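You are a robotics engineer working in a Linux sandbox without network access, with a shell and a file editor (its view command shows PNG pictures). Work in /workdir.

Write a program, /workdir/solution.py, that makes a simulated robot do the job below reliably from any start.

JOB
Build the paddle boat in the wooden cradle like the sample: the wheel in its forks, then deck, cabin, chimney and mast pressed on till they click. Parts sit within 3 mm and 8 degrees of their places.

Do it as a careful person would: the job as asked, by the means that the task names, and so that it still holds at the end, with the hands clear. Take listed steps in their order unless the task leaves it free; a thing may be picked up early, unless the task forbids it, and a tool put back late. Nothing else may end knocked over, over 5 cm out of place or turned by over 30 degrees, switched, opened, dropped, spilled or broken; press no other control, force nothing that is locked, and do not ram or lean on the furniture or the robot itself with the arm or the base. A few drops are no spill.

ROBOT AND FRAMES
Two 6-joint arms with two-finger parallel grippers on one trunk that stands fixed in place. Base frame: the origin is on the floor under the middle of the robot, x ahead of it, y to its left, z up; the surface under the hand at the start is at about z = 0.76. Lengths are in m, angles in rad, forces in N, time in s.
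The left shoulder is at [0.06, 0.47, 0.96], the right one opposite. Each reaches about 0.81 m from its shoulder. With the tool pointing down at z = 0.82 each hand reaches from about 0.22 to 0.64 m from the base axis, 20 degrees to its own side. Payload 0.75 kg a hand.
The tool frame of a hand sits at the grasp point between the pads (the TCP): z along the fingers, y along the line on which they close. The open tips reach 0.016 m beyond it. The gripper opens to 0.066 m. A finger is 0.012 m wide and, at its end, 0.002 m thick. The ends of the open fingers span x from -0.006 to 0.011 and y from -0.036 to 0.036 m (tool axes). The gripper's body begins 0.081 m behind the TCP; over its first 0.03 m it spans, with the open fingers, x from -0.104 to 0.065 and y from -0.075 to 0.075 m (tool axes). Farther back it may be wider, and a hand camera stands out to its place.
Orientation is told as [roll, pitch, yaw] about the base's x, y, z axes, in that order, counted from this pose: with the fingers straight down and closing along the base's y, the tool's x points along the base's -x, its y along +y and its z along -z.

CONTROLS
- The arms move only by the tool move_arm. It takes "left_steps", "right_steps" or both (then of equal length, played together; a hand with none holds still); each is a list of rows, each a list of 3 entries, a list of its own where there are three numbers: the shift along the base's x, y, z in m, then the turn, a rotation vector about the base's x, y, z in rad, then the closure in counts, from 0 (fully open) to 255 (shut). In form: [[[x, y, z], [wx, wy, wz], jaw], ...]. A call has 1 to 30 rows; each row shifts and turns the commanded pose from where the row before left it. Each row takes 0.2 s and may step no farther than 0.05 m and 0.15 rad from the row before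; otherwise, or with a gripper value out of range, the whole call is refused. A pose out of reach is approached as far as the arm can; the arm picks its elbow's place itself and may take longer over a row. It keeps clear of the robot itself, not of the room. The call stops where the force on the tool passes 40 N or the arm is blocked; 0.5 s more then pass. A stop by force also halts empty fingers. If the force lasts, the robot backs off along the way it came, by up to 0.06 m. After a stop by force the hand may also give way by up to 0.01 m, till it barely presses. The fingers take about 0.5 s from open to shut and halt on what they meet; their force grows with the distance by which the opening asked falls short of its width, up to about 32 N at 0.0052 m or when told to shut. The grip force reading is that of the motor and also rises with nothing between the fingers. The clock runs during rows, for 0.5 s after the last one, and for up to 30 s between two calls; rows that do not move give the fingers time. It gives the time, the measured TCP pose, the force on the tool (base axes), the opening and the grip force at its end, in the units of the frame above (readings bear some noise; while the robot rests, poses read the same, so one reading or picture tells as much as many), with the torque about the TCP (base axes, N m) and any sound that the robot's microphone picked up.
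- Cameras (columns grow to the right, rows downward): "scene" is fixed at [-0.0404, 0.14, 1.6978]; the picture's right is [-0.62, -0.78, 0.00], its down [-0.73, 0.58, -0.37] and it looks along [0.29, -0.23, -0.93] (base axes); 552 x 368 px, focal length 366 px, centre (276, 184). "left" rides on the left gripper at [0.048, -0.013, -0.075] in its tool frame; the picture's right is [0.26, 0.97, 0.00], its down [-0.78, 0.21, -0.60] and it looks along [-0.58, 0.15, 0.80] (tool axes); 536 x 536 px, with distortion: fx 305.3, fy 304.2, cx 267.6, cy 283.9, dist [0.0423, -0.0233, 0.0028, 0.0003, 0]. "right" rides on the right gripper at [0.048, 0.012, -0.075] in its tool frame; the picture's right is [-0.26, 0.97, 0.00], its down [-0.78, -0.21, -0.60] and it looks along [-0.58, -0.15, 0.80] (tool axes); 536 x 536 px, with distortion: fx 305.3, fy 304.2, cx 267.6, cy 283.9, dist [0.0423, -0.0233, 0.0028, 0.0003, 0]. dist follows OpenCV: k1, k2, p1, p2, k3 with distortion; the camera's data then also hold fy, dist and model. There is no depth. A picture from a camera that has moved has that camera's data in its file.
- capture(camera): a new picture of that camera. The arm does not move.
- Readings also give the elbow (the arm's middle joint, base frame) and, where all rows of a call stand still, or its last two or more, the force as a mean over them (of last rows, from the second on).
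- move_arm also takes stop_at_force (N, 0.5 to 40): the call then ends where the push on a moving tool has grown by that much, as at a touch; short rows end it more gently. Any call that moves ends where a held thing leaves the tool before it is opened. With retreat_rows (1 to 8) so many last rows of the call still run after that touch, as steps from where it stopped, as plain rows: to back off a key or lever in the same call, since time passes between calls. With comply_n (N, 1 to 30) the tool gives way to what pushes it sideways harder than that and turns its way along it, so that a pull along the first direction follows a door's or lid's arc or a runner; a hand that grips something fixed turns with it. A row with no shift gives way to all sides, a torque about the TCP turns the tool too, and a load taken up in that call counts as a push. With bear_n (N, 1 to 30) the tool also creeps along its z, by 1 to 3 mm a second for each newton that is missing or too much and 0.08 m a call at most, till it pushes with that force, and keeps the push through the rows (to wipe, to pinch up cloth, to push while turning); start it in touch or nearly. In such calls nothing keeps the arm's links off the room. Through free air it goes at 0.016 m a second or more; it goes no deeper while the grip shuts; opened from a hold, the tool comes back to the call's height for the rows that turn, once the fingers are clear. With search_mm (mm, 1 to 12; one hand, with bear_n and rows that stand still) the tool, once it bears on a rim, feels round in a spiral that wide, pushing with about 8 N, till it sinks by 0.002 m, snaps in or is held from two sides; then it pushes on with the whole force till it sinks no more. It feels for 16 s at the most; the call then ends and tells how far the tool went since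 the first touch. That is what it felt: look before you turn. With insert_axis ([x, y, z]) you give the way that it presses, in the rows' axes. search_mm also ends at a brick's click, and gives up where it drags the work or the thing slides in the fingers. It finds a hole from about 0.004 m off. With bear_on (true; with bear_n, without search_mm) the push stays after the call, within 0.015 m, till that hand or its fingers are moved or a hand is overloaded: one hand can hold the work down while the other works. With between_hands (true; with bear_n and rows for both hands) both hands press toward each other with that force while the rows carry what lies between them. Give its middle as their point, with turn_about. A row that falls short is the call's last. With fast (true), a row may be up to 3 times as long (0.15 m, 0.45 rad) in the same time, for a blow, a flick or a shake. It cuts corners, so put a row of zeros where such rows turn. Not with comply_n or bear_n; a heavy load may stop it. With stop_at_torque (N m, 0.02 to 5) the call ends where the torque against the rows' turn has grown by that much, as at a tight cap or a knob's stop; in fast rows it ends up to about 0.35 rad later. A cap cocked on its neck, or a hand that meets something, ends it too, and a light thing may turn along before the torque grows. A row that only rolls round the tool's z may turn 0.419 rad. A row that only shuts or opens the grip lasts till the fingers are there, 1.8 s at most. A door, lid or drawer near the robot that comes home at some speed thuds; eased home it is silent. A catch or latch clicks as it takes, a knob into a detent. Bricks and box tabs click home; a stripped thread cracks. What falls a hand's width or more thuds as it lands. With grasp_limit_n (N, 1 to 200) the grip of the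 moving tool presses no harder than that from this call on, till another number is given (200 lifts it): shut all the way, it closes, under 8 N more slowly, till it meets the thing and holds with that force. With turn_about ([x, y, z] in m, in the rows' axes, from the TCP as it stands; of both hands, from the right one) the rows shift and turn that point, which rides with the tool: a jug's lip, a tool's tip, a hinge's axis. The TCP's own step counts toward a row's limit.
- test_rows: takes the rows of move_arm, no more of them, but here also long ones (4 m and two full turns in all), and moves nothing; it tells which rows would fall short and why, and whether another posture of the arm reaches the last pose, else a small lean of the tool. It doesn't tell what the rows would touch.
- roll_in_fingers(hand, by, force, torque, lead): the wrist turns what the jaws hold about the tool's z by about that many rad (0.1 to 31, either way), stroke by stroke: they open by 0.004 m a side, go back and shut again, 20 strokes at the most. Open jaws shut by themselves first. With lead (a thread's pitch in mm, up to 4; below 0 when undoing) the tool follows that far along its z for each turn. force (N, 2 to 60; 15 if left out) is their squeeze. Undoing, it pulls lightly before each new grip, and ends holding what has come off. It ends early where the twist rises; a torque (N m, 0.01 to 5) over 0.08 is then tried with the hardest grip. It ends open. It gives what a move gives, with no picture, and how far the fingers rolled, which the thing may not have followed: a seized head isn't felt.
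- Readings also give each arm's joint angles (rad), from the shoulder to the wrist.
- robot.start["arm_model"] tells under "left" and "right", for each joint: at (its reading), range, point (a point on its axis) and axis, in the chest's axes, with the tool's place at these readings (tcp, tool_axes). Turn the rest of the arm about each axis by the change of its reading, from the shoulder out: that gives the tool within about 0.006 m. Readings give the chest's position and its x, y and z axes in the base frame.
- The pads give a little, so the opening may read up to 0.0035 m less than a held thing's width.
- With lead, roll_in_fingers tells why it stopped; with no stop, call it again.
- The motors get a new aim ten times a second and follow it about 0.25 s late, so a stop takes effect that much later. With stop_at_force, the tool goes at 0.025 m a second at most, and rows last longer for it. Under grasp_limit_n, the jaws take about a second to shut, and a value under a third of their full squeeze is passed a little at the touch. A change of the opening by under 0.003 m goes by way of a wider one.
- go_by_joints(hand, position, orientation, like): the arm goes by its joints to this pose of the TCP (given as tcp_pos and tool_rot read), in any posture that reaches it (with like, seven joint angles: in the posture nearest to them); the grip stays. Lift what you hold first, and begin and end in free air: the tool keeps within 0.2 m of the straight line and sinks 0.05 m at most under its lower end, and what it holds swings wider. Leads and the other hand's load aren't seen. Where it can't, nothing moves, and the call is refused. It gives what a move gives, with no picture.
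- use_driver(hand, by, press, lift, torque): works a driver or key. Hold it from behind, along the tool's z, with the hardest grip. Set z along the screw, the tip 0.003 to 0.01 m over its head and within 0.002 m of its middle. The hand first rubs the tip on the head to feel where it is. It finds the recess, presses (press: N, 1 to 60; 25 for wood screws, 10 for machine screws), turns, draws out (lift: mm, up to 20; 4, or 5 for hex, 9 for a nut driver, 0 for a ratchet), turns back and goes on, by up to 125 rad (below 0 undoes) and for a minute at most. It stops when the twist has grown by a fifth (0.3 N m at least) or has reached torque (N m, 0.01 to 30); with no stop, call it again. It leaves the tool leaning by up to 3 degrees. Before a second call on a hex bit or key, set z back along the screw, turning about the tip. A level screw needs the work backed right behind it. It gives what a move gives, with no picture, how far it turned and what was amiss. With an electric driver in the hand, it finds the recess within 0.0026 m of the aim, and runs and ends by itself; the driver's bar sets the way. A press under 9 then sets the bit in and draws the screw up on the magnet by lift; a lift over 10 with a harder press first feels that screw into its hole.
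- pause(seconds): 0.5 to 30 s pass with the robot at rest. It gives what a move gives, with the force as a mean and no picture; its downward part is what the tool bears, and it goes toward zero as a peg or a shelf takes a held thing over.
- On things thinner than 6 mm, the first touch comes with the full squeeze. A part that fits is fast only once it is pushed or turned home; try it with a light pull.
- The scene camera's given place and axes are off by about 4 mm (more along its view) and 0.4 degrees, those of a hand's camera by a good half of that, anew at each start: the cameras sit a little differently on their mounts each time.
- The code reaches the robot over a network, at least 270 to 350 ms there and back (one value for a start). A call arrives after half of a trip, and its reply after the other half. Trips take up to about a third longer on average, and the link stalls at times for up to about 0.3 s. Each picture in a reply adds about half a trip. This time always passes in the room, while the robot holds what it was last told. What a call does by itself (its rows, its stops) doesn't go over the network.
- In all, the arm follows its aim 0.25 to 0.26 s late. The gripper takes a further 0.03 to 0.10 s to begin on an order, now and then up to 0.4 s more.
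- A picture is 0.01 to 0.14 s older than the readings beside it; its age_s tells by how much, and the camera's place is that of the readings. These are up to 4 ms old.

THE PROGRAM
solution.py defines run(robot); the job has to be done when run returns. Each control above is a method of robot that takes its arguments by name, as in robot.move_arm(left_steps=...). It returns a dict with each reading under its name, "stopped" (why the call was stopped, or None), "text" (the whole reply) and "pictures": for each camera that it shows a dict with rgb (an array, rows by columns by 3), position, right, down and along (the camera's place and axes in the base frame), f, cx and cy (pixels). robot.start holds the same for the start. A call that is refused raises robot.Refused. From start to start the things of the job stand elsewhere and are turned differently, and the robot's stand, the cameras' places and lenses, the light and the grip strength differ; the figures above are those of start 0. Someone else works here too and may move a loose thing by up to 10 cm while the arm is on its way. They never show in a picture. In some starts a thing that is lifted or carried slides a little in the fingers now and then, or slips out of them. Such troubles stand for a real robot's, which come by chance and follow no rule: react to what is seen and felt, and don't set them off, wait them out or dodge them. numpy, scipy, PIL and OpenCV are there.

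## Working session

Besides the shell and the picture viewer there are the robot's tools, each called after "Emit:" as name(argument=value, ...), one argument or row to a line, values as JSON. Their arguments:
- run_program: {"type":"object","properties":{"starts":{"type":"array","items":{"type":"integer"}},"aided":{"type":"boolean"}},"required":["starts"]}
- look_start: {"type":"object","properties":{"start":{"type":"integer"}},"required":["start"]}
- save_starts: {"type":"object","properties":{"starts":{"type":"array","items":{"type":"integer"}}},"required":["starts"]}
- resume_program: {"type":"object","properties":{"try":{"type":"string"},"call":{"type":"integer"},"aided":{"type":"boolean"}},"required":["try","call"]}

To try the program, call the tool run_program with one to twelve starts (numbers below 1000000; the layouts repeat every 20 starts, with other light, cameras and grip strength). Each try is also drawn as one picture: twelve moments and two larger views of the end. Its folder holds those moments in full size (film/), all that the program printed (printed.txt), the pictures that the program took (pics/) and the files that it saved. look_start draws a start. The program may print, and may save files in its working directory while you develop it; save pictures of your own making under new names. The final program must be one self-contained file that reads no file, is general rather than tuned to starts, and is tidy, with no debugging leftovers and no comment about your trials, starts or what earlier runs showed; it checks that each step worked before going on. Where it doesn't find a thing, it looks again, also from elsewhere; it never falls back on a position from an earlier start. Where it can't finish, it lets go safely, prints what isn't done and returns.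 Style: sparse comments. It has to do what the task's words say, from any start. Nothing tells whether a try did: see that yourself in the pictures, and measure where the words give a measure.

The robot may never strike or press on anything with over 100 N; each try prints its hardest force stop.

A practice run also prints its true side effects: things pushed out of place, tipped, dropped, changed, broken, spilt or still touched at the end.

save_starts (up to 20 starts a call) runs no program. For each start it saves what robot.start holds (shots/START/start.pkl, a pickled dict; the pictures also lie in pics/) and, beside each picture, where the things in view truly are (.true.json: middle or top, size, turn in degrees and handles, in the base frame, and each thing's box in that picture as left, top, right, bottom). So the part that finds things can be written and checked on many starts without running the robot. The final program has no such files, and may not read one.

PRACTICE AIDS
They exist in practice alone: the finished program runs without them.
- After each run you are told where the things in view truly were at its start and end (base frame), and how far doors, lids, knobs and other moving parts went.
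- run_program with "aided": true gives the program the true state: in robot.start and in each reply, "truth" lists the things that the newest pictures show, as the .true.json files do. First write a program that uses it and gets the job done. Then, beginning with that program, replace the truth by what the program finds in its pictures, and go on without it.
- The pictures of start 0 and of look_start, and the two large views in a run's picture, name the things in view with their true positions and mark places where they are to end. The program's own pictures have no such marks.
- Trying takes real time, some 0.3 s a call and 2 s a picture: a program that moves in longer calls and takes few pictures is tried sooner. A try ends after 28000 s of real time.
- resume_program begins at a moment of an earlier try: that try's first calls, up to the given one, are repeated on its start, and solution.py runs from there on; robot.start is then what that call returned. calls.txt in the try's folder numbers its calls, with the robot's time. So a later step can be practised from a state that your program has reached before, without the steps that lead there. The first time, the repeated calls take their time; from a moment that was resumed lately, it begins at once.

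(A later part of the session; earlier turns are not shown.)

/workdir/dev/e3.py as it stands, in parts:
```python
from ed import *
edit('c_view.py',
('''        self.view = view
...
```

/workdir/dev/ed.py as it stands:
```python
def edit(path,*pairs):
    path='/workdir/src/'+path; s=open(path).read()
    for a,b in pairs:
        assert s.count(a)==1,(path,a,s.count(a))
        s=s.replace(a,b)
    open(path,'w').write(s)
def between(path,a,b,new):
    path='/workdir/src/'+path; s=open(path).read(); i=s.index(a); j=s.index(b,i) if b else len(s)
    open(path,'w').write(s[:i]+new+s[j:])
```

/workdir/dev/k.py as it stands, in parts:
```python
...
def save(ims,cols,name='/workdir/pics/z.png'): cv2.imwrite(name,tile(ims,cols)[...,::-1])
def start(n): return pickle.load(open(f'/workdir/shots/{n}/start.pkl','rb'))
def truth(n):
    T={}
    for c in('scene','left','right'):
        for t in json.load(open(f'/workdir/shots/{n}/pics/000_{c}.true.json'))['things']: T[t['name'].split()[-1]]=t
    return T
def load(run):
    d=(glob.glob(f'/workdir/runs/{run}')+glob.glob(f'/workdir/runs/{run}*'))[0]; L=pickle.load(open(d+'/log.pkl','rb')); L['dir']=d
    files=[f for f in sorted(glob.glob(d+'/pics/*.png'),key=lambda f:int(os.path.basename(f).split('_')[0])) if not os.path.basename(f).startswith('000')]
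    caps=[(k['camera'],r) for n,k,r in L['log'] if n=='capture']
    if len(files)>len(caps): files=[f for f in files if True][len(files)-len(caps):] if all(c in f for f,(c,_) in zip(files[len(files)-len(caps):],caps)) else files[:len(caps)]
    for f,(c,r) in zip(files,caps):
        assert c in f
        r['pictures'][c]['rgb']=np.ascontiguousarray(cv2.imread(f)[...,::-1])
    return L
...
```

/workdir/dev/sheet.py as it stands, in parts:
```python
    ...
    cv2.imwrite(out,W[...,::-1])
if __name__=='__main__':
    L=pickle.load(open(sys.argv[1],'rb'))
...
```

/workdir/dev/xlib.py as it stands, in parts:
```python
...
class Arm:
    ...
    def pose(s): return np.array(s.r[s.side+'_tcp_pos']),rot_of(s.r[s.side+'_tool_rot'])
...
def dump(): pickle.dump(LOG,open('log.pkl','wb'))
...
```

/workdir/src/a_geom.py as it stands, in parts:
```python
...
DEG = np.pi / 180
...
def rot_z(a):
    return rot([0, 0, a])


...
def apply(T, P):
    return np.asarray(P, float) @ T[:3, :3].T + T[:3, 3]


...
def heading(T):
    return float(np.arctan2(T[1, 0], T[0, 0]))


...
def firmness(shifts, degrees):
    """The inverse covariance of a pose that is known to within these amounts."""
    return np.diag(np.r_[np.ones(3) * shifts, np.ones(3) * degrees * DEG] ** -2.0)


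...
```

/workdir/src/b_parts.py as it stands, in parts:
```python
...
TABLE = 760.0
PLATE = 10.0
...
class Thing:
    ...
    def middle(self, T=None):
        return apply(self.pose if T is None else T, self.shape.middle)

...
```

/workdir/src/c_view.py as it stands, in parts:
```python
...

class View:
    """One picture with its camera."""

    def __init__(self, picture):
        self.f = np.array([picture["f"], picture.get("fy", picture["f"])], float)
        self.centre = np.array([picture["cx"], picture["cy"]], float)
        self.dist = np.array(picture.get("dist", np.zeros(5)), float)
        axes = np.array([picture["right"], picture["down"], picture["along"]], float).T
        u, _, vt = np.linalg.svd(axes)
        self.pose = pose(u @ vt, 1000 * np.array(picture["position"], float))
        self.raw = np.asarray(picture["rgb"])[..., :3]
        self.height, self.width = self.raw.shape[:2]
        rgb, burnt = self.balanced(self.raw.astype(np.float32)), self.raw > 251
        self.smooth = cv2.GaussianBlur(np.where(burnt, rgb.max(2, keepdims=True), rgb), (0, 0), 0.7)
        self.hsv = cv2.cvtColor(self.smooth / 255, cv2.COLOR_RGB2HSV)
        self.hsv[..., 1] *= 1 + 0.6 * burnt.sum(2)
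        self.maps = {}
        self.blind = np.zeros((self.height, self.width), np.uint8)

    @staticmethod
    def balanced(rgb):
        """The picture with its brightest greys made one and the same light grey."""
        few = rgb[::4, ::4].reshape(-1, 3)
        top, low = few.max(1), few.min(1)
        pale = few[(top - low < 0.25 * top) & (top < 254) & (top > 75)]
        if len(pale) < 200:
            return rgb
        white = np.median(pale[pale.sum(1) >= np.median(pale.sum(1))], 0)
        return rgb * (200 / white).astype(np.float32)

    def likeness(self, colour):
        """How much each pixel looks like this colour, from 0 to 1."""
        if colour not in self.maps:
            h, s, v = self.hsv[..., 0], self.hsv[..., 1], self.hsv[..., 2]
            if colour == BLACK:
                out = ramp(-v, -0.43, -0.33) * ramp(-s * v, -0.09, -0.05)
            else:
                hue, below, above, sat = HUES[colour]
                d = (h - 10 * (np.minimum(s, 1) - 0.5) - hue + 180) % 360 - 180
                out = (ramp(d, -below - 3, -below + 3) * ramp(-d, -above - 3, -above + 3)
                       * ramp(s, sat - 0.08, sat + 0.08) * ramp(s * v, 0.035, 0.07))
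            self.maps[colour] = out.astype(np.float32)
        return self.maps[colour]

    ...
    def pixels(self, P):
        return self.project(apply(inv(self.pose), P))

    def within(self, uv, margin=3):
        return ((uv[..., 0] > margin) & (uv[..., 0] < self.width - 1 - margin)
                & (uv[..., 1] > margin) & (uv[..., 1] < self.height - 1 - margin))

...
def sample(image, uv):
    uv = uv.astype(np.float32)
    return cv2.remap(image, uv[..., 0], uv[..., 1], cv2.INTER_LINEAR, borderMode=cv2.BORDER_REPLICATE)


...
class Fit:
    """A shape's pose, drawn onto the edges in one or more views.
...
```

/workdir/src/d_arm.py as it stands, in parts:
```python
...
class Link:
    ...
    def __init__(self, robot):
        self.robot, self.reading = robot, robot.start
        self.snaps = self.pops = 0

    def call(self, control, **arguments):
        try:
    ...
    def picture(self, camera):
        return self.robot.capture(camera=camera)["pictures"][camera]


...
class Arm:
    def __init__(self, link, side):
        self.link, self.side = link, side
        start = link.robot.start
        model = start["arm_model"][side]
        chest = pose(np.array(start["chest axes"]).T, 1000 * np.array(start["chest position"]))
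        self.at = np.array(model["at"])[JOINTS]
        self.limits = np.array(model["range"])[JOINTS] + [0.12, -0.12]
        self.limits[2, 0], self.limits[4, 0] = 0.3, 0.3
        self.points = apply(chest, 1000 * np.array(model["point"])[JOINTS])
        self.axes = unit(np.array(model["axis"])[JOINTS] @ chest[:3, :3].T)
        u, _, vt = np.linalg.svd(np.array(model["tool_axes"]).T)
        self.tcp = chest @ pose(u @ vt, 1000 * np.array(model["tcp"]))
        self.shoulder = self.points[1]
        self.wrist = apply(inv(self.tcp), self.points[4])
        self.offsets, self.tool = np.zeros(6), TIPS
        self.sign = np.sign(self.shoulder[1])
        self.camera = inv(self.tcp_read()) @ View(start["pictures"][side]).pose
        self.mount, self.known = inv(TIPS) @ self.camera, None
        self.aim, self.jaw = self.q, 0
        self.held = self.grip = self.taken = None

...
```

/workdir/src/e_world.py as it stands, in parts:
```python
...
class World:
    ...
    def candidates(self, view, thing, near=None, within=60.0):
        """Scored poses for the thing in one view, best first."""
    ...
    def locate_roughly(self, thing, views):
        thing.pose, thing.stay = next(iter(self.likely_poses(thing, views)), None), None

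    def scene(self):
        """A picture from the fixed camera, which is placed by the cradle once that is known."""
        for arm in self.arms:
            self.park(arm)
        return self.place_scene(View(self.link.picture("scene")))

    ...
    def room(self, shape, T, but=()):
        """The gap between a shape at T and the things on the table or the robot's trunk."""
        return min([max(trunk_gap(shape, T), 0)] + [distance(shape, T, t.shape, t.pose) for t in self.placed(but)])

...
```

View /workdir/pics/z.png

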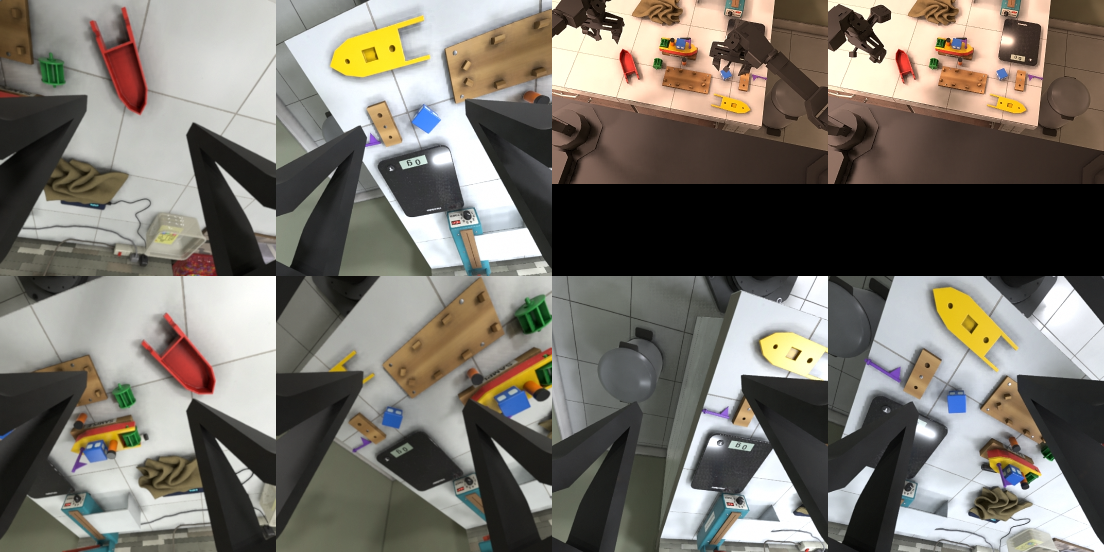

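Emit:
save_starts(
  starts=[7016,8001,8002,8003,8004,8005,8006,8007,8008,8009,8010,8011,8012,8013,8014,8015,8016,8017,8018,8019],
)

```text
shots/7016: start.pkl, pics/000_scene.true.json, pics/000_right.true.json, pics/000_left.true.json
shots/8001: start.pkl, pics/000_scene.true.json, pics/000_right.true.json, pics/000_left.true.json
shots/8002: start.pkl, pics/000_scene.true.json, pics/000_right.true.json, pics/000_left.true.json
shots/8003: start.pkl, pics/000_scene.true.json, pics/000_right.true.json, pics/000_left.true.json
shots/8004: start.pkl, pics/000_scene.true.json, pics/000_right.true.json, pics/000_left.true.json
shots/8005: start.pkl, pics/000_scene.true.json, pics/000_right.true.json, pics/000_left.true.json
shots/8006: start.pkl, pics/000_scene.true.json, pics/000_right.true.json, pics/000_left.true.json
shots/8007: start.pkl, pics/000_scene.true.json, pics/000_right.true.json, pics/000_left.true.json
shots/8008: start.pkl, pics/000_scene.true.json, pics/000_right.true.json, pics/000_left.true.json
shots/8009: start.pkl, pics/000_scene.true.json, pics/000_right.true.json, pics/000_left.true.json
shots/8010: start.pkl, pics/000_scene.true.json, pics/000_right.true.json, pics/000_left.true.json
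shots/8011: start.pkl, pics/000_scene.true.json, pics/000_right.true.json, pics/000_left.true.json
shots/8012: start.pkl, pics/000_scene.true.json, pics/000_right.true.json, pics/000_left.true.json
shots/8013: start.pkl, pics/000_scene.true.json, pics/000_right.true.json, pics/000_left.true.json
shots/8014: start.pkl, pics/000_scene.true.json, pics/000_right.true.json, pics/000_left.true.json
shots/8015: start.pkl, pics/000_scene.true.json, pics/000_right.true.json, pics/000_left.true.json
shots/8016: start.pkl, pics/000_scene.true.json, pics/000_right.true.json, pics/000_left.true.json
shots/8017: start.pkl, pics/000_scene.true.json, pics/000_right.true.json, pics/000_left.true.json
shots/8018: start.pkl, pics/000_scene.true.json, pics/000_right.true.json, pics/000_left.true.json
shots/8019: start.pkl, pics/000_scene.true.json, pics/000_right.true.json, pics/000_left.true.json
```

Emit:
save_starts(
  starts=[8020,8021,8022,8023,8024,8025,8026,8027,8028,8029,8030,8031,8032,8033,8034,8035,8036,8037,8038,8039],
)

```text
shots/8020: start.pkl, pics/000_scene.true.json, pics/000_right.true.json, pics/000_left.true.json
shots/8021: start.pkl, pics/000_scene.true.json, pics/000_right.true.json, pics/000_left.true.json
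shots/8022: start.pkl, pics/000_scene.true.json, pics/000_right.true.json, pics/000_left.true.json
shots/8023: start.pkl, pics/000_scene.true.json, pics/000_right.true.json, pics/000_left.true.json
shots/8024: start.pkl, pics/000_scene.true.json, pics/000_right.true.json, pics/000_left.true.json
shots/8025: start.pkl, pics/000_scene.true.json, pics/000_right.true.json, pics/000_left.true.json
shots/8026: start.pkl, pics/000_scene.true.json, pics/000_right.true.json, pics/000_left.true.json
shots/8027: start.pkl, pics/000_scene.true.json, pics/000_right.true.json, pics/000_left.true.json
shots/8028: start.pkl, pics/000_scene.true.json, pics/000_right.true.json, pics/000_left.true.json
shots/8029: start.pkl, pics/000_scene.true.json, pics/000_right.true.json, pics/000_left.true.json
shots/8030: start.pkl, pics/000_scene.true.json, pics/000_right.true.json, pics/000_left.true.json
shots/8031: start.pkl, pics/000_scene.true.json, pics/000_right.true.json, pics/000_left.true.json
shots/8032: start.pkl, pics/000_scene.true.json, pics/000_right.true.json, pics/000_left.true.json
shots/8033: start.pkl, pics/000_scene.true.json, pics/000_right.true.json, pics/000_left.true.json
shots/8034: start.pkl, pics/000_scene.true.json, pics/000_right.true.json, pics/000_left.true.json
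shots/8035: start.pkl, pics/000_scene.true.json, pics/000_right.true.json, pics/000_left.true.json
shots/8036: start.pkl, pics/000_scene.true.json, pics/000_right.true.json, pics/000_left.true.json
shots/8037: start.pkl, pics/000_scene.true.json, pics/000_right.true.json, pics/000_left.true.json
shots/8038: start.pkl, pics/000_scene.true.json, pics/000_right.true.json, pics/000_left.true.json
shots/8039: start.pkl, pics/000_scene.true.json, pics/000_right.true.json, pics/000_left.true.json
```

Emit:
save_starts(
  starts=[8040,8041,8042,8043,8044,8045,8046,8047,8048,8049,8050,8051,8052,8053,8054,8055,8056,8057,8058,8059],
)

```text
shots/8040: start.pkl, pics/000_scene.true.json, pics/000_right.true.json, pics/000_left.true.json
shots/8041: start.pkl, pics/000_scene.true.json, pics/000_right.true.json, pics/000_left.true.json
shots/8042: start.pkl, pics/000_scene.true.json, pics/000_right.true.json, pics/000_left.true.json
shots/8043: start.pkl, pics/000_scene.true.json, pics/000_right.true.json, pics/000_left.true.json
shots/8044: start.pkl, pics/000_scene.true.json, pics/000_right.true.json, pics/000_left.true.json
shots/8045: start.pkl, pics/000_scene.true.json, pics/000_right.true.json, pics/000_left.true.json
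shots/8046: start.pkl, pics/000_scene.true.json, pics/000_right.true.json, pics/000_left.true.json
shots/8047: start.pkl, pics/000_scene.true.json, pics/000_right.true.json, pics/000_left.true.json
shots/8048: start.pkl, pics/000_scene.true.json, pics/000_right.true.json, pics/000_left.true.json
shots/8049: start.pkl, pics/000_scene.true.json, pics/000_right.true.json, pics/000_left.true.json
shots/8050: start.pkl, pics/000_scene.true.json, pics/000_right.true.json, pics/000_left.true.json
shots/8051: start.pkl, pics/000_scene.true.json, pics/000_right.true.json, pics/000_left.true.json
shots/8052: start.pkl, pics/000_scene.true.json, pics/000_right.true.json, pics/000_left.true.json
shots/8053: start.pkl, pics/000_scene.true.json, pics/000_right.true.json, pics/000_left.true.json
shots/8054: start.pkl, pics/000_scene.true.json, pics/000_right.true.json, pics/000_left.true.json
shots/8055: start.pkl, pics/000_scene.true.json, pics/000_right.true.json, pics/000_left.true.json
shots/8056: start.pkl, pics/000_scene.true.json, pics/000_right.true.json, pics/000_left.true.json
shots/8057: start.pkl, pics/000_scene.true.json, pics/000_right.true.json, pics/000_left.true.json
shots/8058: start.pkl, pics/000_scene.true.json, pics/000_right.true.json, pics/000_left.true.json
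shots/8059: start.pkl, pics/000_scene.true.json, pics/000_right.true.json, pics/000_left.true.json
```

Emit:
save_starts(
  starts=[8060,8061,8062,8063,8064,8065,8066,8067,8068,8069,8070,8071,8072,8073,8074,8075,8076,8077,8078,8079],
)

```text
shots/8060: start.pkl, pics/000_scene.true.json, pics/000_right.true.json, pics/000_left.true.json
shots/8061: start.pkl, pics/000_scene.true.json, pics/000_right.true.json, pics/000_left.true.json
shots/8062: start.pkl, pics/000_scene.true.json, pics/000_right.true.json, pics/000_left.true.json
shots/8063: start.pkl, pics/000_scene.true.json, pics/000_right.true.json, pics/000_left.true.json
shots/8064: start.pkl, pics/000_scene.true.json, pics/000_right.true.json, pics/000_left.true.json
shots/8065: start.pkl, pics/000_scene.true.json, pics/000_right.true.json, pics/000_left.true.json
shots/8066: start.pkl, pics/000_scene.true.json, pics/000_right.true.json, pics/000_left.true.json
shots/8067: start.pkl, pics/000_scene.true.json, pics/000_right.true.json, pics/000_left.true.json
shots/8068: start.pkl, pics/000_scene.true.json, pics/000_right.true.json, pics/000_left.true.json
shots/8069: start.pkl, pics/000_scene.true.json, pics/000_right.true.json, pics/000_left.true.json
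shots/8070: start.pkl, pics/000_scene.true.json, pics/000_right.true.json, pics/000_left.true.json
shots/8071: start.pkl, pics/000_scene.true.json, pics/000_right.true.json, pics/000_left.true.json
shots/8072: start.pkl, pics/000_scene.true.json, pics/000_right.true.json, pics/000_left.true.json
shots/8073: start.pkl, pics/000_scene.true.json, pics/000_right.true.json, pics/000_left.true.json
shots/8074: start.pkl, pics/000_scene.true.json, pics/000_right.true.json, pics/000_left.true.json
shots/8075: start.pkl, pics/000_scene.true.json, pics/000_right.true.json, pics/000_left.true.json
shots/8076: start.pkl, pics/000_scene.true.json, pics/000_right.true.json, pics/000_left.true.json
shots/8077: start.pkl, pics/000_scene.true.json, pics/000_right.true.json, pics/000_left.true.json
shots/8078: start.pkl, pics/000_scene.true.json, pics/000_right.true.json, pics/000_left.true.json
shots/8079: start.pkl, pics/000_scene.true.json, pics/000_right.true.json, pics/000_left.true.json
```

Emit:
save_starts(
  starts=[8080,8081,8082,8083,8084,8085,8086,8087,8088,8089,8090,8091,8092,8093,8094,8095,8096,8097,8098,8099],
)

```text
shots/8080: start.pkl, pics/000_scene.true.json, pics/000_right.true.json, pics/000_left.true.json
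shots/8081: start.pkl, pics/000_scene.true.json, pics/000_right.true.json, pics/000_left.true.json
shots/8082: start.pkl, pics/000_scene.true.json, pics/000_right.true.json, pics/000_left.true.json
shots/8083: start.pkl, pics/000_scene.true.json, pics/000_right.true.json, pics/000_left.true.json
shots/8084: start.pkl, pics/000_scene.true.json, pics/000_right.true.json, pics/000_left.true.json
shots/8085: start.pkl, pics/000_scene.true.json, pics/000_right.true.json, pics/000_left.true.json
shots/8086: start.pkl, pics/000_scene.true.json, pics/000_right.true.json, pics/000_left.true.json
shots/8087: start.pkl, pics/000_scene.true.json, pics/000_right.true.json, pics/000_left.true.json
shots/8088: start.pkl, pics/000_scene.true.json, pics/000_right.true.json, pics/000_left.true.json
shots/8089: start.pkl, pics/000_scene.true.json, pics/000_right.true.json, pics/000_left.true.json
shots/8090: start.pkl, pics/000_scene.true.json, pics/000_right.true.json, pics/000_left.true.json
shots/8091: start.pkl, pics/000_scene.true.json, pics/000_right.true.json, pics/000_left.true.json
shots/8092: start.pkl, pics/000_scene.true.json, pics/000_right.true.json, pics/000_left.true.json
shots/8093: start.pkl, pics/000_scene.true.json, pics/000_right.true.json, pics/000_left.true.json
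shots/8094: start.pkl, pics/000_scene.true.json, pics/000_right.true.json, pics/000_left.true.json
shots/8095: start.pkl, pics/000_scene.true.json, pics/000_right.true.json, pics/000_left.true.json
shots/8096: start.pkl, pics/000_scene.true.json, pics/000_right.true.json, pics/000_left.true.json
shots/8097: start.pkl, pics/000_scene.true.json, pics/000_right.true.json, pics/000_left.true.json
shots/8098: start.pkl, pics/000_scene.true.json, pics/000_right.true.json, pics/000_left.true.json
shots/8099: start.pkl, pics/000_scene.true.json, pics/000_right.true.json, pics/000_left.true.json
```

Emit:
save_starts(
  starts=[8100,8101,8102,8103,8104,8105,8106,8107,8108,8109,8110,8111,8112,8113,8114,8115,8116,8117,8118,8119],
)

```text
shots/8100: start.pkl, pics/000_scene.true.json, pics/000_right.true.json, pics/000_left.true.json
shots/8101: start.pkl, pics/000_scene.true.json, pics/000_right.true.json, pics/000_left.true.json
shots/8102: start.pkl, pics/000_scene.true.json, pics/000_right.true.json, pics/000_left.true.json
shots/8103: start.pkl, pics/000_scene.true.json, pics/000_right.true.json, pics/000_left.true.json
shots/8104: start.pkl, pics/000_scene.true.json, pics/000_right.true.json, pics/000_left.true.json
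shots/8105: start.pkl, pics/000_scene.true.json, pics/000_right.true.json, pics/000_left.true.json
shots/8106: start.pkl, pics/000_scene.true.json, pics/000_right.true.json, pics/000_left.true.json
shots/8107: start.pkl, pics/000_scene.true.json, pics/000_right.true.json, pics/000_left.true.json
shots/8108: start.pkl, pics/000_scene.true.json, pics/000_right.true.json, pics/000_left.true.json
shots/8109: start.pkl, pics/000_scene.true.json, pics/000_right.true.json, pics/000_left.true.json
shots/8110: start.pkl, pics/000_scene.true.json, pics/000_right.true.json, pics/000_left.true.json
shots/8111: start.pkl, pics/000_scene.true.json, pics/000_right.true.json, pics/000_left.true.json
shots/8112: start.pkl, pics/000_scene.true.json, pics/000_right.true.json, pics/000_left.true.json
shots/8113: start.pkl, pics/000_scene.true.json, pics/000_right.true.json, pics/000_left.true.json
shots/8114: start.pkl, pics/000_scene.true.json, pics/000_right.true.json, pics/000_left.true.json
shots/8115: start.pkl, pics/000_scene.true.json, pics/000_right.true.json, pics/000_left.true.json
shots/8116: start.pkl, pics/000_scene.true.json, pics/000_right.true.json, pics/000_left.true.json
shots/8117: start.pkl, pics/000_scene.true.json, pics/000_right.true.json, pics/000_left.true.json
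shots/8118: start.pkl, pics/000_scene.true.json, pics/000_right.true.json, pics/000_left.true.json
shots/8119: start.pkl, pics/000_scene.true.json, pics/000_right.true.json, pics/000_left.true.json
```

Emit:
save_starts(
  starts=[8120,8121,8122,8123,8124,8125,8126,8127,8128,8129,8130,8131,8132,8133,8134,8135,8136,8137,8138,8139],
)

```text
shots/8120: start.pkl, pics/000_scene.true.json, pics/000_right.true.json, pics/000_left.true.json
shots/8121: start.pkl, pics/000_scene.true.json, pics/000_right.true.json, pics/000_left.true.json
shots/8122: start.pkl, pics/000_scene.true.json, pics/000_right.true.json, pics/000_left.true.json
shots/8123: start.pkl, pics/000_scene.true.json, pics/000_right.true.json, pics/000_left.true.json
shots/8124: start.pkl, pics/000_scene.true.json, pics/000_right.true.json, pics/000_left.true.json
shots/8125: start.pkl, pics/000_scene.true.json, pics/000_right.true.json, pics/000_left.true.json
shots/8126: start.pkl, pics/000_scene.true.json, pics/000_right.true.json, pics/000_left.true.json
shots/8127: start.pkl, pics/000_scene.true.json, pics/000_right.true.json, pics/000_left.true.json
shots/8128: start.pkl, pics/000_scene.true.json, pics/000_right.true.json, pics/000_left.true.json
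shots/8129: start.pkl, pics/000_scene.true.json, pics/000_right.true.json, pics/000_left.true.json
shots/8130: start.pkl, pics/000_scene.true.json, pics/000_right.true.json, pics/000_left.true.json
shots/8131: start.pkl, pics/000_scene.true.json, pics/000_right.true.json, pics/000_left.true.json
shots/8132: start.pkl, pics/000_scene.true.json, pics/000_right.true.json, pics/000_left.true.json
shots/8133: start.pkl, pics/000_scene.true.json, pics/000_right.true.json, pics/000_left.true.json
shots/8134: start.pkl, pics/000_scene.true.json, pics/000_right.true.json, pics/000_left.true.json
shots/8135: start.pkl, pics/000_scene.true.json, pics/000_right.true.json, pics/000_left.true.json
shots/8136: start.pkl, pics/000_scene.true.json, pics/000_right.true.json, pics/000_left.true.json
shots/8137: start.pkl, pics/000_scene.true.json, pics/000_right.true.json, pics/000_left.true.json
shots/8138: start.pkl, pics/000_scene.true.json, pics/000_right.true.json, pics/000_left.true.json
shots/8139: start.pkl, pics/000_scene.true.json, pics/000_right.true.json, pics/000_left.true.json
```

Emit:
save_starts(
  starts=[8140,8141,8142,8143,8144,8145,8146,8147,8148,8149,8150,8151,8152,8153,8154,8155,8156,8157,8158,8159],
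)

```text
shots/8140: start.pkl, pics/000_scene.true.json, pics/000_right.true.json, pics/000_left.true.json
shots/8141: start.pkl, pics/000_scene.true.json, pics/000_right.true.json, pics/000_left.true.json
shots/8142: start.pkl, pics/000_scene.true.json, pics/000_right.true.json, pics/000_left.true.json
shots/8143: start.pkl, pics/000_scene.true.json, pics/000_right.true.json, pics/000_left.true.json
shots/8144: start.pkl, pics/000_scene.true.json, pics/000_right.true.json, pics/000_left.true.json
shots/8145: start.pkl, pics/000_scene.true.json, pics/000_right.true.json, pics/000_left.true.json
shots/8146: start.pkl, pics/000_scene.true.json, pics/000_right.true.json, pics/000_left.true.json
shots/8147: start.pkl, pics/000_scene.true.json, pics/000_right.true.json, pics/000_left.true.json
shots/8148: start.pkl, pics/000_scene.true.json, pics/000_right.true.json, pics/000_left.true.json
shots/8149: start.pkl, pics/000_scene.true.json, pics/000_right.true.json, pics/000_left.true.json
shots/8150: start.pkl, pics/000_scene.true.json, pics/000_right.true.json, pics/000_left.true.json
shots/8151: start.pkl, pics/000_scene.true.json, pics/000_right.true.json, pics/000_left.true.json
shots/8152: start.pkl, pics/000_scene.true.json, pics/000_right.true.json, pics/000_left.true.json
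shots/8153: start.pkl, pics/000_scene.true.json, pics/000_right.true.json, pics/000_left.true.json
shots/8154: start.pkl, pics/000_scene.true.json, pics/000_right.true.json, pics/000_left.true.json
shots/8155: start.pkl, pics/000_scene.true.json, pics/000_right.true.json, pics/000_left.true.json
shots/8156: start.pkl, pics/000_scene.true.json, pics/000_right.true.json, pics/000_left.true.json
shots/8157: start.pkl, pics/000_scene.true.json, pics/000_right.true.json, pics/000_left.true.json
shots/8158: start.pkl, pics/000_scene.true.json, pics/000_right.true.json, pics/000_left.true.json
shots/8159: start.pkl, pics/000_scene.true.json, pics/000_right.true.json, pics/000_left.true.json
```

Emit:
save_starts(
  starts=[8160,8161,8162,8163,8164,8165,8166,8167,8168,8169,8170,8171,8172,8173,8174,8175,8176,8177,8178,8179],
)

```text
shots/8160: start.pkl, pics/000_scene.true.json, pics/000_right.true.json, pics/000_left.true.json
shots/8161: start.pkl, pics/000_scene.true.json, pics/000_right.true.json, pics/000_left.true.json
shots/8162: start.pkl, pics/000_scene.true.json, pics/000_right.true.json, pics/000_left.true.json
shots/8163: start.pkl, pics/000_scene.true.json, pics/000_right.true.json, pics/000_left.true.json
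shots/8164: start.pkl, pics/000_scene.true.json, pics/000_right.true.json, pics/000_left.true.json
shots/8165: start.pkl, pics/000_scene.true.json, pics/000_right.true.json, pics/000_left.true.json
shots/8166: start.pkl, pics/000_scene.true.json, pics/000_right.true.json, pics/000_left.true.json
shots/8167: start.pkl, pics/000_scene.true.json, pics/000_right.true.json, pics/000_left.true.json
shots/8168: start.pkl, pics/000_scene.true.json, pics/000_right.true.json, pics/000_left.true.json
shots/8169: start.pkl, pics/000_scene.true.json, pics/000_right.true.json, pics/000_left.true.json
shots/8170: start.pkl, pics/000_scene.true.json, pics/000_right.true.json, pics/000_left.true.json
shots/8171: start.pkl, pics/000_scene.true.json, pics/000_right.true.json, pics/000_left.true.json
shots/8172: start.pkl, pics/000_scene.true.json, pics/000_right.true.json, pics/000_left.true.json
shots/8173: start.pkl, pics/000_scene.true.json, pics/000_right.true.json, pics/000_left.true.json
shots/8174: start.pkl, pics/000_scene.true.json, pics/000_right.true.json, pics/000_left.true.json
shots/8175: start.pkl, pics/000_scene.true.json, pics/000_right.true.json, pics/000_left.true.json
shots/8176: start.pkl, pics/000_scene.true.json, pics/000_right.true.json, pics/000_left.true.json
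shots/8177: start.pkl, pics/000_scene.true.json, pics/000_right.true.json, pics/000_left.true.json
shots/8178: start.pkl, pics/000_scene.true.json, pics/000_right.true.json, pics/000_left.true.json
shots/8179: start.pkl, pics/000_scene.true.json, pics/000_right.true.json, pics/000_left.true.json
```

```bash
cd /workdir/dev && cp -r ../src ../keep/src060 && cat > t42.py <<'E'
from k import *
NS=sorted(int(x) for x in os.listdir('/workdir/shots'))
def old_white(rgb):
    few = rgb[::4, ::4].reshape(-1, 3).astype(float)
    top, low = few.max(1), few.min(1)
    pale = few[(top - low < 0.25 * top) & (top < 254) & (top > 75)]
    if len(pale) < 20: return len(pale),np.ones(3)*200
    return len(pale),np.median(pale[pale.sum(1) >= np.median(pale.sum(1))], 0)
def cradle_true(n):
    t=truth(n); s=np.array(t['boat']['middle'])*1000
    return pose(rot_z(-90*DEG),(s[0]-127,s[1]-62,TABLE+PLATE))
if __name__=='__main__':
  rows=[]
  for n in NS:
    S=start(n)
    for c in('scene','left','right'):
        r=np.asarray(S['pictures'][c]['rgb'])[...,:3]
        k,w=old_white(r)
        rows.append((n,c,k,w[0]/w[1],w[2]/w[1],w[1],(r.max(2)>253).mean()))
  for c in('scene','left','right'):
    A=np.array([r[2:] for r in rows if r[1]==c])
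    print(c); print(np.percentile(A,[0,2,10,50,90,98,100],axis=0))
  ims=[]
  def add(rs):
    for r in rs:
        im=cv2.resize(np.asarray(start(r[0])['pictures'][r[1]]['rgb'])[...,:3],(210,170),interpolation=cv2.INTER_AREA)
        cv2.putText(im,f'{r[0]} {r[1]} {r[2]}',(3,165),0,0.42,(0,255,255),1); ims.append(im)
  add(sorted(rows,key=lambda r:r[2])[:6]); add(sorted(rows,key=lambda r:r[3]/r[4])[:6]); add(sorted(rows,key=lambda r:-r[3]/r[4])[:6]);add(sorted(rows,key=lambda r:r[5])[:6]);add(sorted(rows,key=lambda r:-r[6])[:6])
  save(ims,6)
E
python t42.py
```

```text
scene
[[ 196.      0.86    0.87  133.      0.  ]
 [4478.      0.92    0.92  170.88    0.  ]
 [4968.5     0.95    0.93  183.      0.  ]
 [5992.5     1.      0.97  202.      0.  ]
 [7041.4     1.03    1.01  218.05    0.05]
 [7564.52    1.05    1.04  229.02    0.13]
 [7823.      1.09    1.08  232.      0.24]]
left
[[ 6079.       0.93     0.9    160.       0.  ]
 [ 7800.92     0.93     0.91   167.98     0.  ]
 [ 9675.1      0.95     0.93   176.       0.  ]
 [10820.5      1.       0.97   201.       0.  ]
 [11487.2      1.03     1.01   226.1      0.02]
 [11770.       1.06     1.03   236.       0.23]
 [11845.       1.09     1.05   245.       0.32]]
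right
[[ 6194.       0.93     0.88   152.       0.  ]
 [ 7334.54     0.94     0.9    161.       0.  ]
 [ 8757.1      0.96     0.92   172.9      0.  ]
 [10045.       1.       0.96   191.       0.  ]
 [11204.5      1.04     0.99   209.1      0.08]
 [11625.8      1.08     1.02   220.02     0.15]
 [11840.       1.08     1.04   228.       0.27]]
```

View /workdir/pics/z.png

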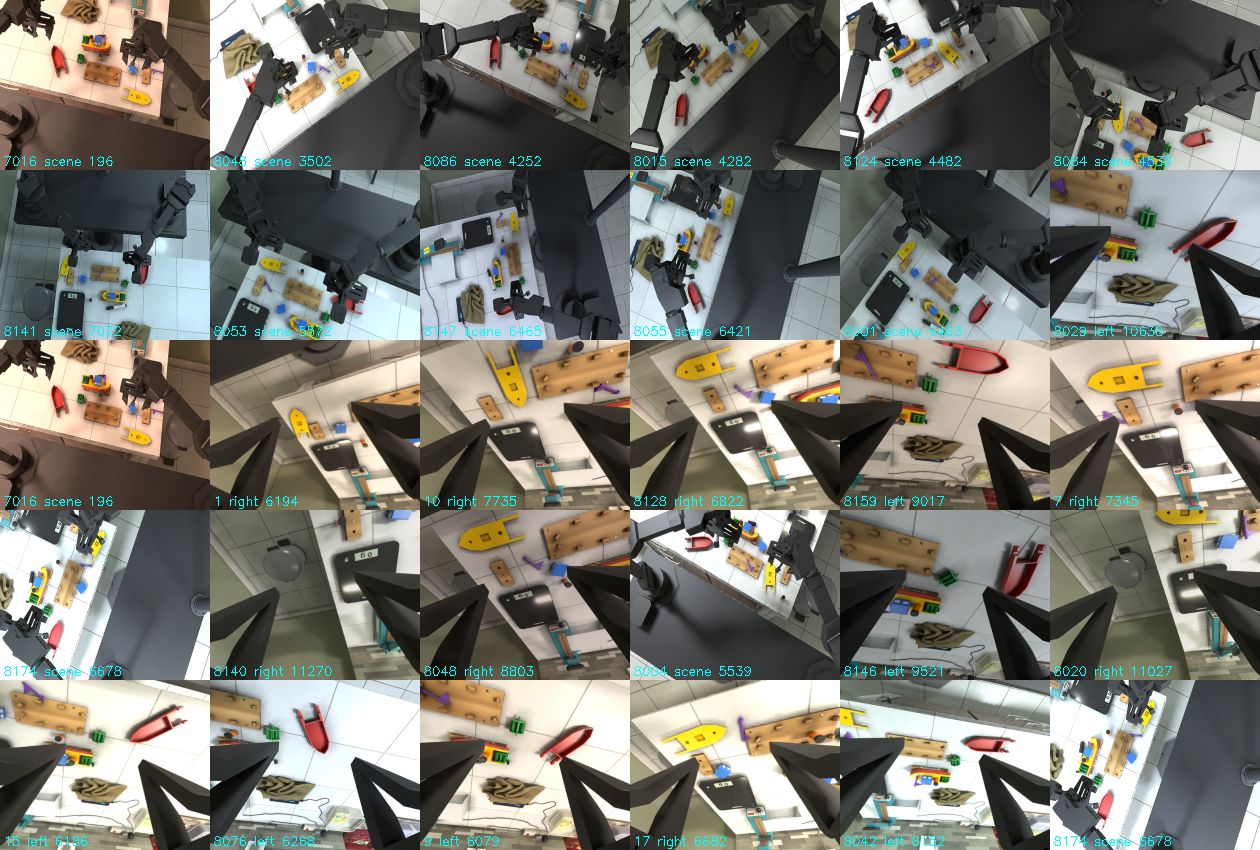

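```bash
cd /workdir/dev && cat ed.py && grep -n "View(\|pictures\"\]\|link.picture" ../src/*.py log.py && cat > e1.py <<'E'
from ed import *
edit('c_view.py',
('''class View:
    """One picture with its camera."""
''','''def white_in(rgb, cast=1.0, tint=0.25):
    """The colour of a picture's brighter greys, if it has enough of them; tint is how coloured they may be."""
    few = np.asarray(rgb, np.float32)[::4, ::4, :3].reshape(-1, 3)
    top, even = few.max(1), few / cast
    pale = few[(np.ptp(even, axis=1) < tint * even.max(1)) & (top < 254) & (top > 75)]
    return np.median(pale[pale.sum(1) >= np.median(pale.sum(1))], 0) if len(pale) >= 200 else np.ones(3) * 200 * cast


def cast_of(rgb):
    """A camera's colour cast, from a wide picture of the mostly grey room."""
    white = white_in(rgb, tint=0.45)
    white = white_in(rgb, white / white.mean())
    return white / white.mean()


class View:
    """One picture with its camera."""
'''),
('self.balanced(self.raw.astype(np.float32))','self.balanced(self.raw.astype(np.float32), picture["cast"])'))
between('c_view.py','    def balanced(rgb):','    def likeness(self','''    def balanced(rgb, cast):
        """The picture with its brightest greys made one and the same light grey, even where they are burnt out."""
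        white = white_in(rgb, cast)
        white = white * max(1, 0.72 * np.percentile(rgb[::4, ::4].min(2), 85) / white.min())
        return rgb * (200 / white).astype(np.float32)

''')
edit('d_arm.py',
('''        self.snaps = self.pops = 0
''','''        self.snaps = self.pops = 0
        self.first = {camera: dict(p, cast=cast_of(p["rgb"])) for camera, p in robot.start["pictures"].items()}
'''),
('''        return self.robot.capture(camera=camera)["pictures"][camera]''','''        return dict(self.robot.capture(camera=camera)["pictures"][camera], cast=self.first[camera]["cast"])'''),
('View(start["pictures"][side])','View(link.first[side])'))
E
python e1.py; sed -n 8,55p ../src/c_view.py
```

```text
def edit(path,*pairs):
    path='/workdir/src/'+path; s=open(path).read()
    for a,b in pairs:
        assert s.count(a)==1,(path,a,s.count(a))
        s=s.replace(a,b)
    open(path,'w').write(s)
def between(path,a,b,new):
    path='/workdir/src/'+path; s=open(path).read(); i=s.index(a); j=s.index(b,i) if b else len(s)
    open(path,'w').write(s[:i]+new+s[j:])
../src/d_arm.py:43:        return self.robot.capture(camera=camera)["pictures"][camera]
../src/d_arm.py:76:        self.camera = inv(self.tcp_read()) @ View(start["pictures"][side]).pose
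../src/d_arm.py:286:        view = View(picture or self.link.picture(self.side))
../src/e_world.py:216:        return self.place_scene(View(self.link.picture("scene")))
../src/g_job.py:43:        world, pictures = self.world, self.link.robot.start["pictures"]
def ramp(x, lo, hi):
    return np.clip((x - lo) / (hi - lo), 0, 1)


def white_in(rgb, cast=1.0, tint=0.25):
    """The colour of a picture's brighter greys, if it has enough of them; tint is how coloured they may be."""
    few = np.asarray(rgb, np.float32)[::4, ::4, :3].reshape(-1, 3)
    top, even = few.max(1), few / cast
    pale = few[(np.ptp(even, axis=1) < tint * even.max(1)) & (top < 254) & (top > 75)]
    return np.median(pale[pale.sum(1) >= np.median(pale.sum(1))], 0) if len(pale) >= 200 else np.ones(3) * 200 * cast


def cast_of(rgb):
    """A camera's colour cast, from a wide picture of the mostly grey room."""
    white = white_in(rgb, tint=0.45)
    white = white_in(rgb, white / white.mean())
    return white / white.mean()


class View:
    """One picture with its camera."""

    def __init__(self, picture):
        self.f = np.array([picture["f"], picture.get("fy", picture["f"])], float)
        self.centre = np.array([picture["cx"], picture["cy"]], float)
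        self.dist = np.array(picture.get("dist", np.zeros(5)), float)
        axes = np.array([picture["right"], picture["down"], picture["along"]], float).T
        u, _, vt = np.linalg.svd(axes)
        self.pose = pose(u @ vt, 1000 * np.array(picture["position"], float))
        self.raw = np.asarray(picture["rgb"])[..., :3]
        self.height, self.width = self.raw.shape[:2]
        rgb, burnt = self.balanced(self.raw.astype(np.float32), picture["cast"]), self.raw > 251
        self.smooth = cv2.GaussianBlur(np.where(burnt, rgb.max(2, keepdims=True), rgb), (0, 0), 0.7)
        self.hsv = cv2.cvtColor(self.smooth / 255, cv2.COLOR_RGB2HSV)
        self.hsv[..., 1] *= 1 + 0.6 * burnt.sum(2)
        self.maps = {}
        self.blind = np.zeros((self.height, self.width), np.uint8)

    @staticmethod
    def balanced(rgb, cast):
        """The picture with its brightest greys made one and the same light grey, even where they are burnt out."""
        white = white_in(rgb, cast)
        white = white * max(1, 0.72 * np.percentile(rgb[::4, ::4].min(2), 85) / white.min())
        return rgb * (200 / white).astype(np.float32)

    def likeness(self, colour):
        """How much each pixel looks like this colour, from 0 to 1."""
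        if colour not in self.maps:
```

```bash
cd /workdir/dev && cat > t43.py <<'E'
from t42 import *
rows=[]
for n in NS:
    S=start(n)
    try: C=cradle_true(n)
    except KeyError: continue
    P=apply(C,[(x,y,0) for x in range(-70,70,6) for y in range(-14,15,7)])
    for c in('scene','left','right'):
        p=S['pictures'][c]; r=np.asarray(p['rgb'])[...,:3]
        cast=cast_of(r); v=View(dict(p,cast=cast))
        k,w=old_white(r)
        if k<200: w=np.ones(3)*200
        f=r.astype(np.float32); nw=200*f.mean((0,1))/View.balanced(f,cast).mean((0,1))
        uv=v.pixels(P); uv=uv[v.within(uv)]
        hs=[np.nan,np.nan]
        if len(uv)>30:
            px=sample(f,uv[None])[0]
            for i,ww in enumerate((w,nw)):
                hsv=cv2.cvtColor((px*200/ww/255).astype(np.float32)[None],cv2.COLOR_RGB2HSV)[0]
                ok=(hsv[:,1]>0.3)&(hsv[:,2]>0.25)&(hsv[:,0]<50)&(hsv[:,0]>15)
                if ok.sum()>30: hs[i]=np.median((hsv[:,0]-10*(hsv[:,1]-.5))[ok])
        rows.append((n,c,*hs,*(nw/w)))
for c in('scene','left','right'):
    A=np.array([r[2:] for r in rows if r[1]==c])
    print(c); print(np.nanpercentile(A,[0,1,10,50,90,99,100],axis=0))
for r in sorted(rows,key=lambda r:-abs(np.array(r[4:])-1).max())[:10]: print(r[:2],np.round(r[2:],2))
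E
python t43.py
```

```text
scene
nan
left
nan
right
nan
numpy/lib/_nanfunctions_impl.py:1616: RuntimeWarning: Mean of empty slice
  return np.nanmean(a, axis, out=out, keepdims=keepdims)
```

```bash
cd /workdir/dev && python -c "
from k import *
print(truth(7016)['boat'], list(truth(7016)))"
```

```text
{'name': 'glued sample boat', 'centre': [0.502, 0.176, 0.817], 'size': [0.162, 0.056, 0.114], 'yaw': -90.0, 'tilt': 0, 'foot_top_z': [0.76, 0.874], 'box': [528, 190, 561, 206]} ['hull', 'wheel', 'deck', 'cabin', 'chimney', 'mast', 'button', 'boat', 'scale', 'pen', 'towel', 'timer']
```

```bash
cd /workdir/dev && sed -i "s/\['middle'\]/['centre']/" t42.py && python t43.py
```

```text
scene
[[23.84 31.15  0.99  0.83  0.7 ]
 [31.29 31.35  0.99  0.99  0.99]
 [31.69 31.7   1.    1.    1.  ]
 [32.47 32.45  1.    1.    1.  ]
 [33.88 33.81  1.    1.    1.  ]
 [34.19 34.19  1.03  1.01  1.01]
 [34.37 34.37  1.48  1.48  1.49]]
left
[[31.13 31.13  0.98  0.97  0.97]
 [31.14 31.15  0.99  0.99  0.99]
 [31.63 31.64  1.    1.    1.  ]
 [32.25 32.22  1.    1.    1.  ]
 [33.39 33.34  1.    1.    1.  ]
 [34.08 34.1   1.    1.    1.  ]
 [34.17 34.51  1.01  1.01  1.  ]]
right
[[31.33 31.32  0.9   0.89  0.89]
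 [31.42 31.42  0.94  0.94  0.93]
 [32.02 32.05  0.98  0.98  0.98]
 [33.04 33.04  1.    1.    1.  ]
 [33.66 33.66  1.    1.    1.  ]
 [34.1  34.03  1.    1.01  1.  ]
 [34.23 34.36  1.08  1.08  1.08]]
(8174, 'scene') [31.29 31.48  1.48  1.48  1.49]
(7016, 'scene') [23.84 32.47  1.03  0.83  0.7 ]
(9, 'scene') [33.93 33.78  1.15  1.15  1.14]
(1, 'right') [ nan  nan 0.9  0.89 0.89]
(8089, 'right') [ nan  nan 1.08 1.08 1.08]
(8128, 'right') [33.62 33.48  0.94  0.94  0.92]
(10, 'right') [33.85 33.89  0.94  0.94  0.93]
(8059, 'right') [32.91 33.29  0.95  0.94  0.94]
(8049, 'right') [33.57 33.41  0.95  0.95  0.95]
(17, 'right') [33.1  32.98  0.96  0.96  0.95]
```

```bash
cd /workdir/dev && sed -i 's/self.world, self.link.robot.start\["pictures"\]/self.world, self.link.first/' ../src/g_job.py && cat > t44.py <<'E'
from t42 import *
def pic(f,cast=None):
    d=json.load(open(f[:-4]+'.json')); d['rgb']=np.ascontiguousarray(cv2.imread(f)[...,::-1]); d['cast']=cast_of(d['rgb']) if cast is None else cast; return d
items=[(n,dict(p,cast=cast_of(p['rgb']))) for n in NS for p in [start(n)['pictures']['scene']]]
for d in sorted(glob.glob('/workdir/runs/061*')):
    items.append((int(d[-4:]),pic(sorted(glob.glob(d+'/pics/*scene.png'))[1])))
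items=items[int(sys.argv[1])::2]
rows=[]
for n,p in items:
    v=View(p); W=World(None,[]); C=cradle_true(n%20)
    for t in W.things[:3]:
        c=W.candidates(v,t)
        for rank,(s,T) in enumerate(c[:6]):
            if s<0.4: continue
            f=Fit([v],t.shape,T,firmness(5,3),(5,3,2))
            rows.append((n,t.name,rank,s,f.share,f.count,f.merit,*(t.middle(T)-C[:3,3])[:2],heading(T)/DEG))
        W.locate_roughly(t,[v])
pickle.dump(rows,open(f'/tmp/t44_{sys.argv[1]}.pkl','wb'))
E
time (python t44.py 0 & python t44.py 1; wait)
cat > t45.py <<'E'
import pickle,numpy as np
np.set_printoptions(precision=2,suppress=True,linewidth=200)
R=sum((pickle.load(open(f'/tmp/t44_{i}.pkl','rb')) for i in(0,1)),[])
print(np.round(np.percentile([r[7:9] for r in R if r[1]=='rack' and r[2]==0],[10,25,50,75,90],axis=0)))
for name,at in(('sample',(127,62)),('cradle',(0,0))):
    rs=[r for r in R if r[1]==name]; ok=lambda r:np.hypot(r[7]-at[0],r[8]-at[1])<40
    print(name,'top right',sum(ok(r) for r in rs if r[2]==0),'top wrong',[(r[0],np.round(r[3:],2).tolist()) for r in rs if r[2]==0 and not ok(r)][:8])
    print(np.percentile([r[3:7] for r in rs if ok(r) and r[2]==0],[0,2,10,50,100],axis=0).T)
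    w=[r[3:7] for r in rs if not ok(r)]
    if w: print(len(w),np.percentile(w,[0,50,90,98,100],axis=0).T)
for L in range(20): print(L,[tuple(int(x) for x in r[7:9]) for r in R if r[1]=='rack' and r[2]==0 and r[0]%20==L][:8])
E
python t45.py
```

```text
Still running in the background as job /tmp/bash_jobs.1000/6e4cc60f24e4 (pid 4386).
```

```bash
cat /tmp/bash_jobs.1000/6e4cc60f24e4/stdout /tmp/bash_jobs.1000/6e4cc60f24e4/stderr
```

```text
[[  39. -248.]
 [  43. -244.]
 [  46. -240.]
 [  51. -237.]
 [  57. -231.]]
sample top right 201 top wrong [(8048, [0.42, 0.2, 184.0, -177.63, 115.29, 150.15, 12.0]), (8165, [0.47, 0.26, 213.0, -128.2, 113.22, 143.96, -9.0])]
[[  0.42   0.47   0.53   0.62   0.78]
 [  0.42   0.53   0.72   0.85   0.96]
 [199.   419.   529.   611.   917.  ]
 [ -1.39 133.62 299.52 430.2  558.66]]
57 [[   0.4     0.45    0.51    0.54    0.57]
 [   0.16    0.33    0.42    0.49    0.59]
 [  82.    240.    313.    337.52  393.  ]
 [-215.81  -59.86   26.95   64.91  135.85]]
cradle top right 210 top wrong []
[[  0.76   0.84   0.86   0.92   0.96]
 [  0.49   0.66   0.82   0.94   1.  ]
 [168.   196.54 227.9  291.5  363.  ]
 [ 36.57 107.07 146.81 207.41 265.24]]
295 [[   0.4     0.63    0.69    0.8     0.84]
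 [   0.09    0.37    0.54    0.62    0.7 ]
 [  21.    119.    176.2   200.    220.  ]
 [-135.03  -15.57   34.41   74.94   93.82]]
0 [(51, -247), (50, -239), (48, -246), (38, -231), (42, -241), (47, -244), (54, -234), (45, -235)]
1 [(52, -235), (40, -250), (41, -242), (49, -244), (46, -238), (53, -237), (37, -242), (40, -238)]
2 [(44, -236), (51, -242), (37, -243), (45, -239), (44, -228), (38, -237), (51, -237), (44, -245)]
3 [(52, -240), (44, -236), (47, -238), (37, -232), (45, -238), (43, -241), (50, -235), (45, -243)]
4 [(37, -254), (53, -245), (44, -234), (51, -240), (39, -237), (46, -237), (48, -232), (53, -244)]
5 [(41, -240), (43, -242), (49, -236), (136, 34), (47, -240), (47, -242), (33, -245), (50, -251)]
6 [(26, -238), (40, -244), (43, -236), (45, -235), (50, -231), (40, -234), (46, -235), (50, -239)]
7 [(45, -240), (46, -250), (68, -243), (45, -244), (44, -243), (39, -231), (53, -239), (48, -235)]
8 [(72, -243), (43, -253), (49, -239), (58, -238), (45, -237), (46, -247), (44, -240), (48, -235)]
9 [(41, -235), (46, -240), (37, -237), (41, -241), (52, -237), (53, -232), (72, -245), (40, -234)]
10 [(141, 55), (135, 56), (37, -247), (58, -228), (49, -238), (142, 64), (45, -229), (42, -240)]
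11 [(44, -238), (142, 44), (48, -239), (48, -244), (51, -238), (143, 63), (49, -227), (50, -248)]
12 [(56, -238), (45, -245), (40, -241), (40, -236), (42, -238), (54, -246), (38, -249), (49, -243)]
13 [(69, -241), (56, -248), (39, -241), (44, -240), (45, -242), (41, -248), (39, -230), (40, -236)]
14 [(42, -235), (48, -241), (117, 42), (42, -239), (36, -233), (130, 49), (45, -244), (61, -240)]
15 [(57, -242), (52, -249), (51, -241), (48, -260), (46, -247), (57, -238), (43, -242), (57, -242)]
16 [(46, -244), (45, -227), (47, -224), (49, -242), (46, -242), (44, -240), (43, -241), (26, -236)]
17 [(48, -252), (45, -244), (40, -238), (44, -239), (54, -241), (40, -249), (39, -250), (49, -243)]
18 [(33, -238), (53, -243), (47, -245), (55, -240), (43, -244), (41, -244), (48, -247), (39, -229)]
19 [(50, -247), (46, -251), (46, -245), (43, -244), (38, -240), (55, -249), (45, -237), (55, -244)]

real	16m22.708s
user	30m40.703s
sys	0m9.874s
```

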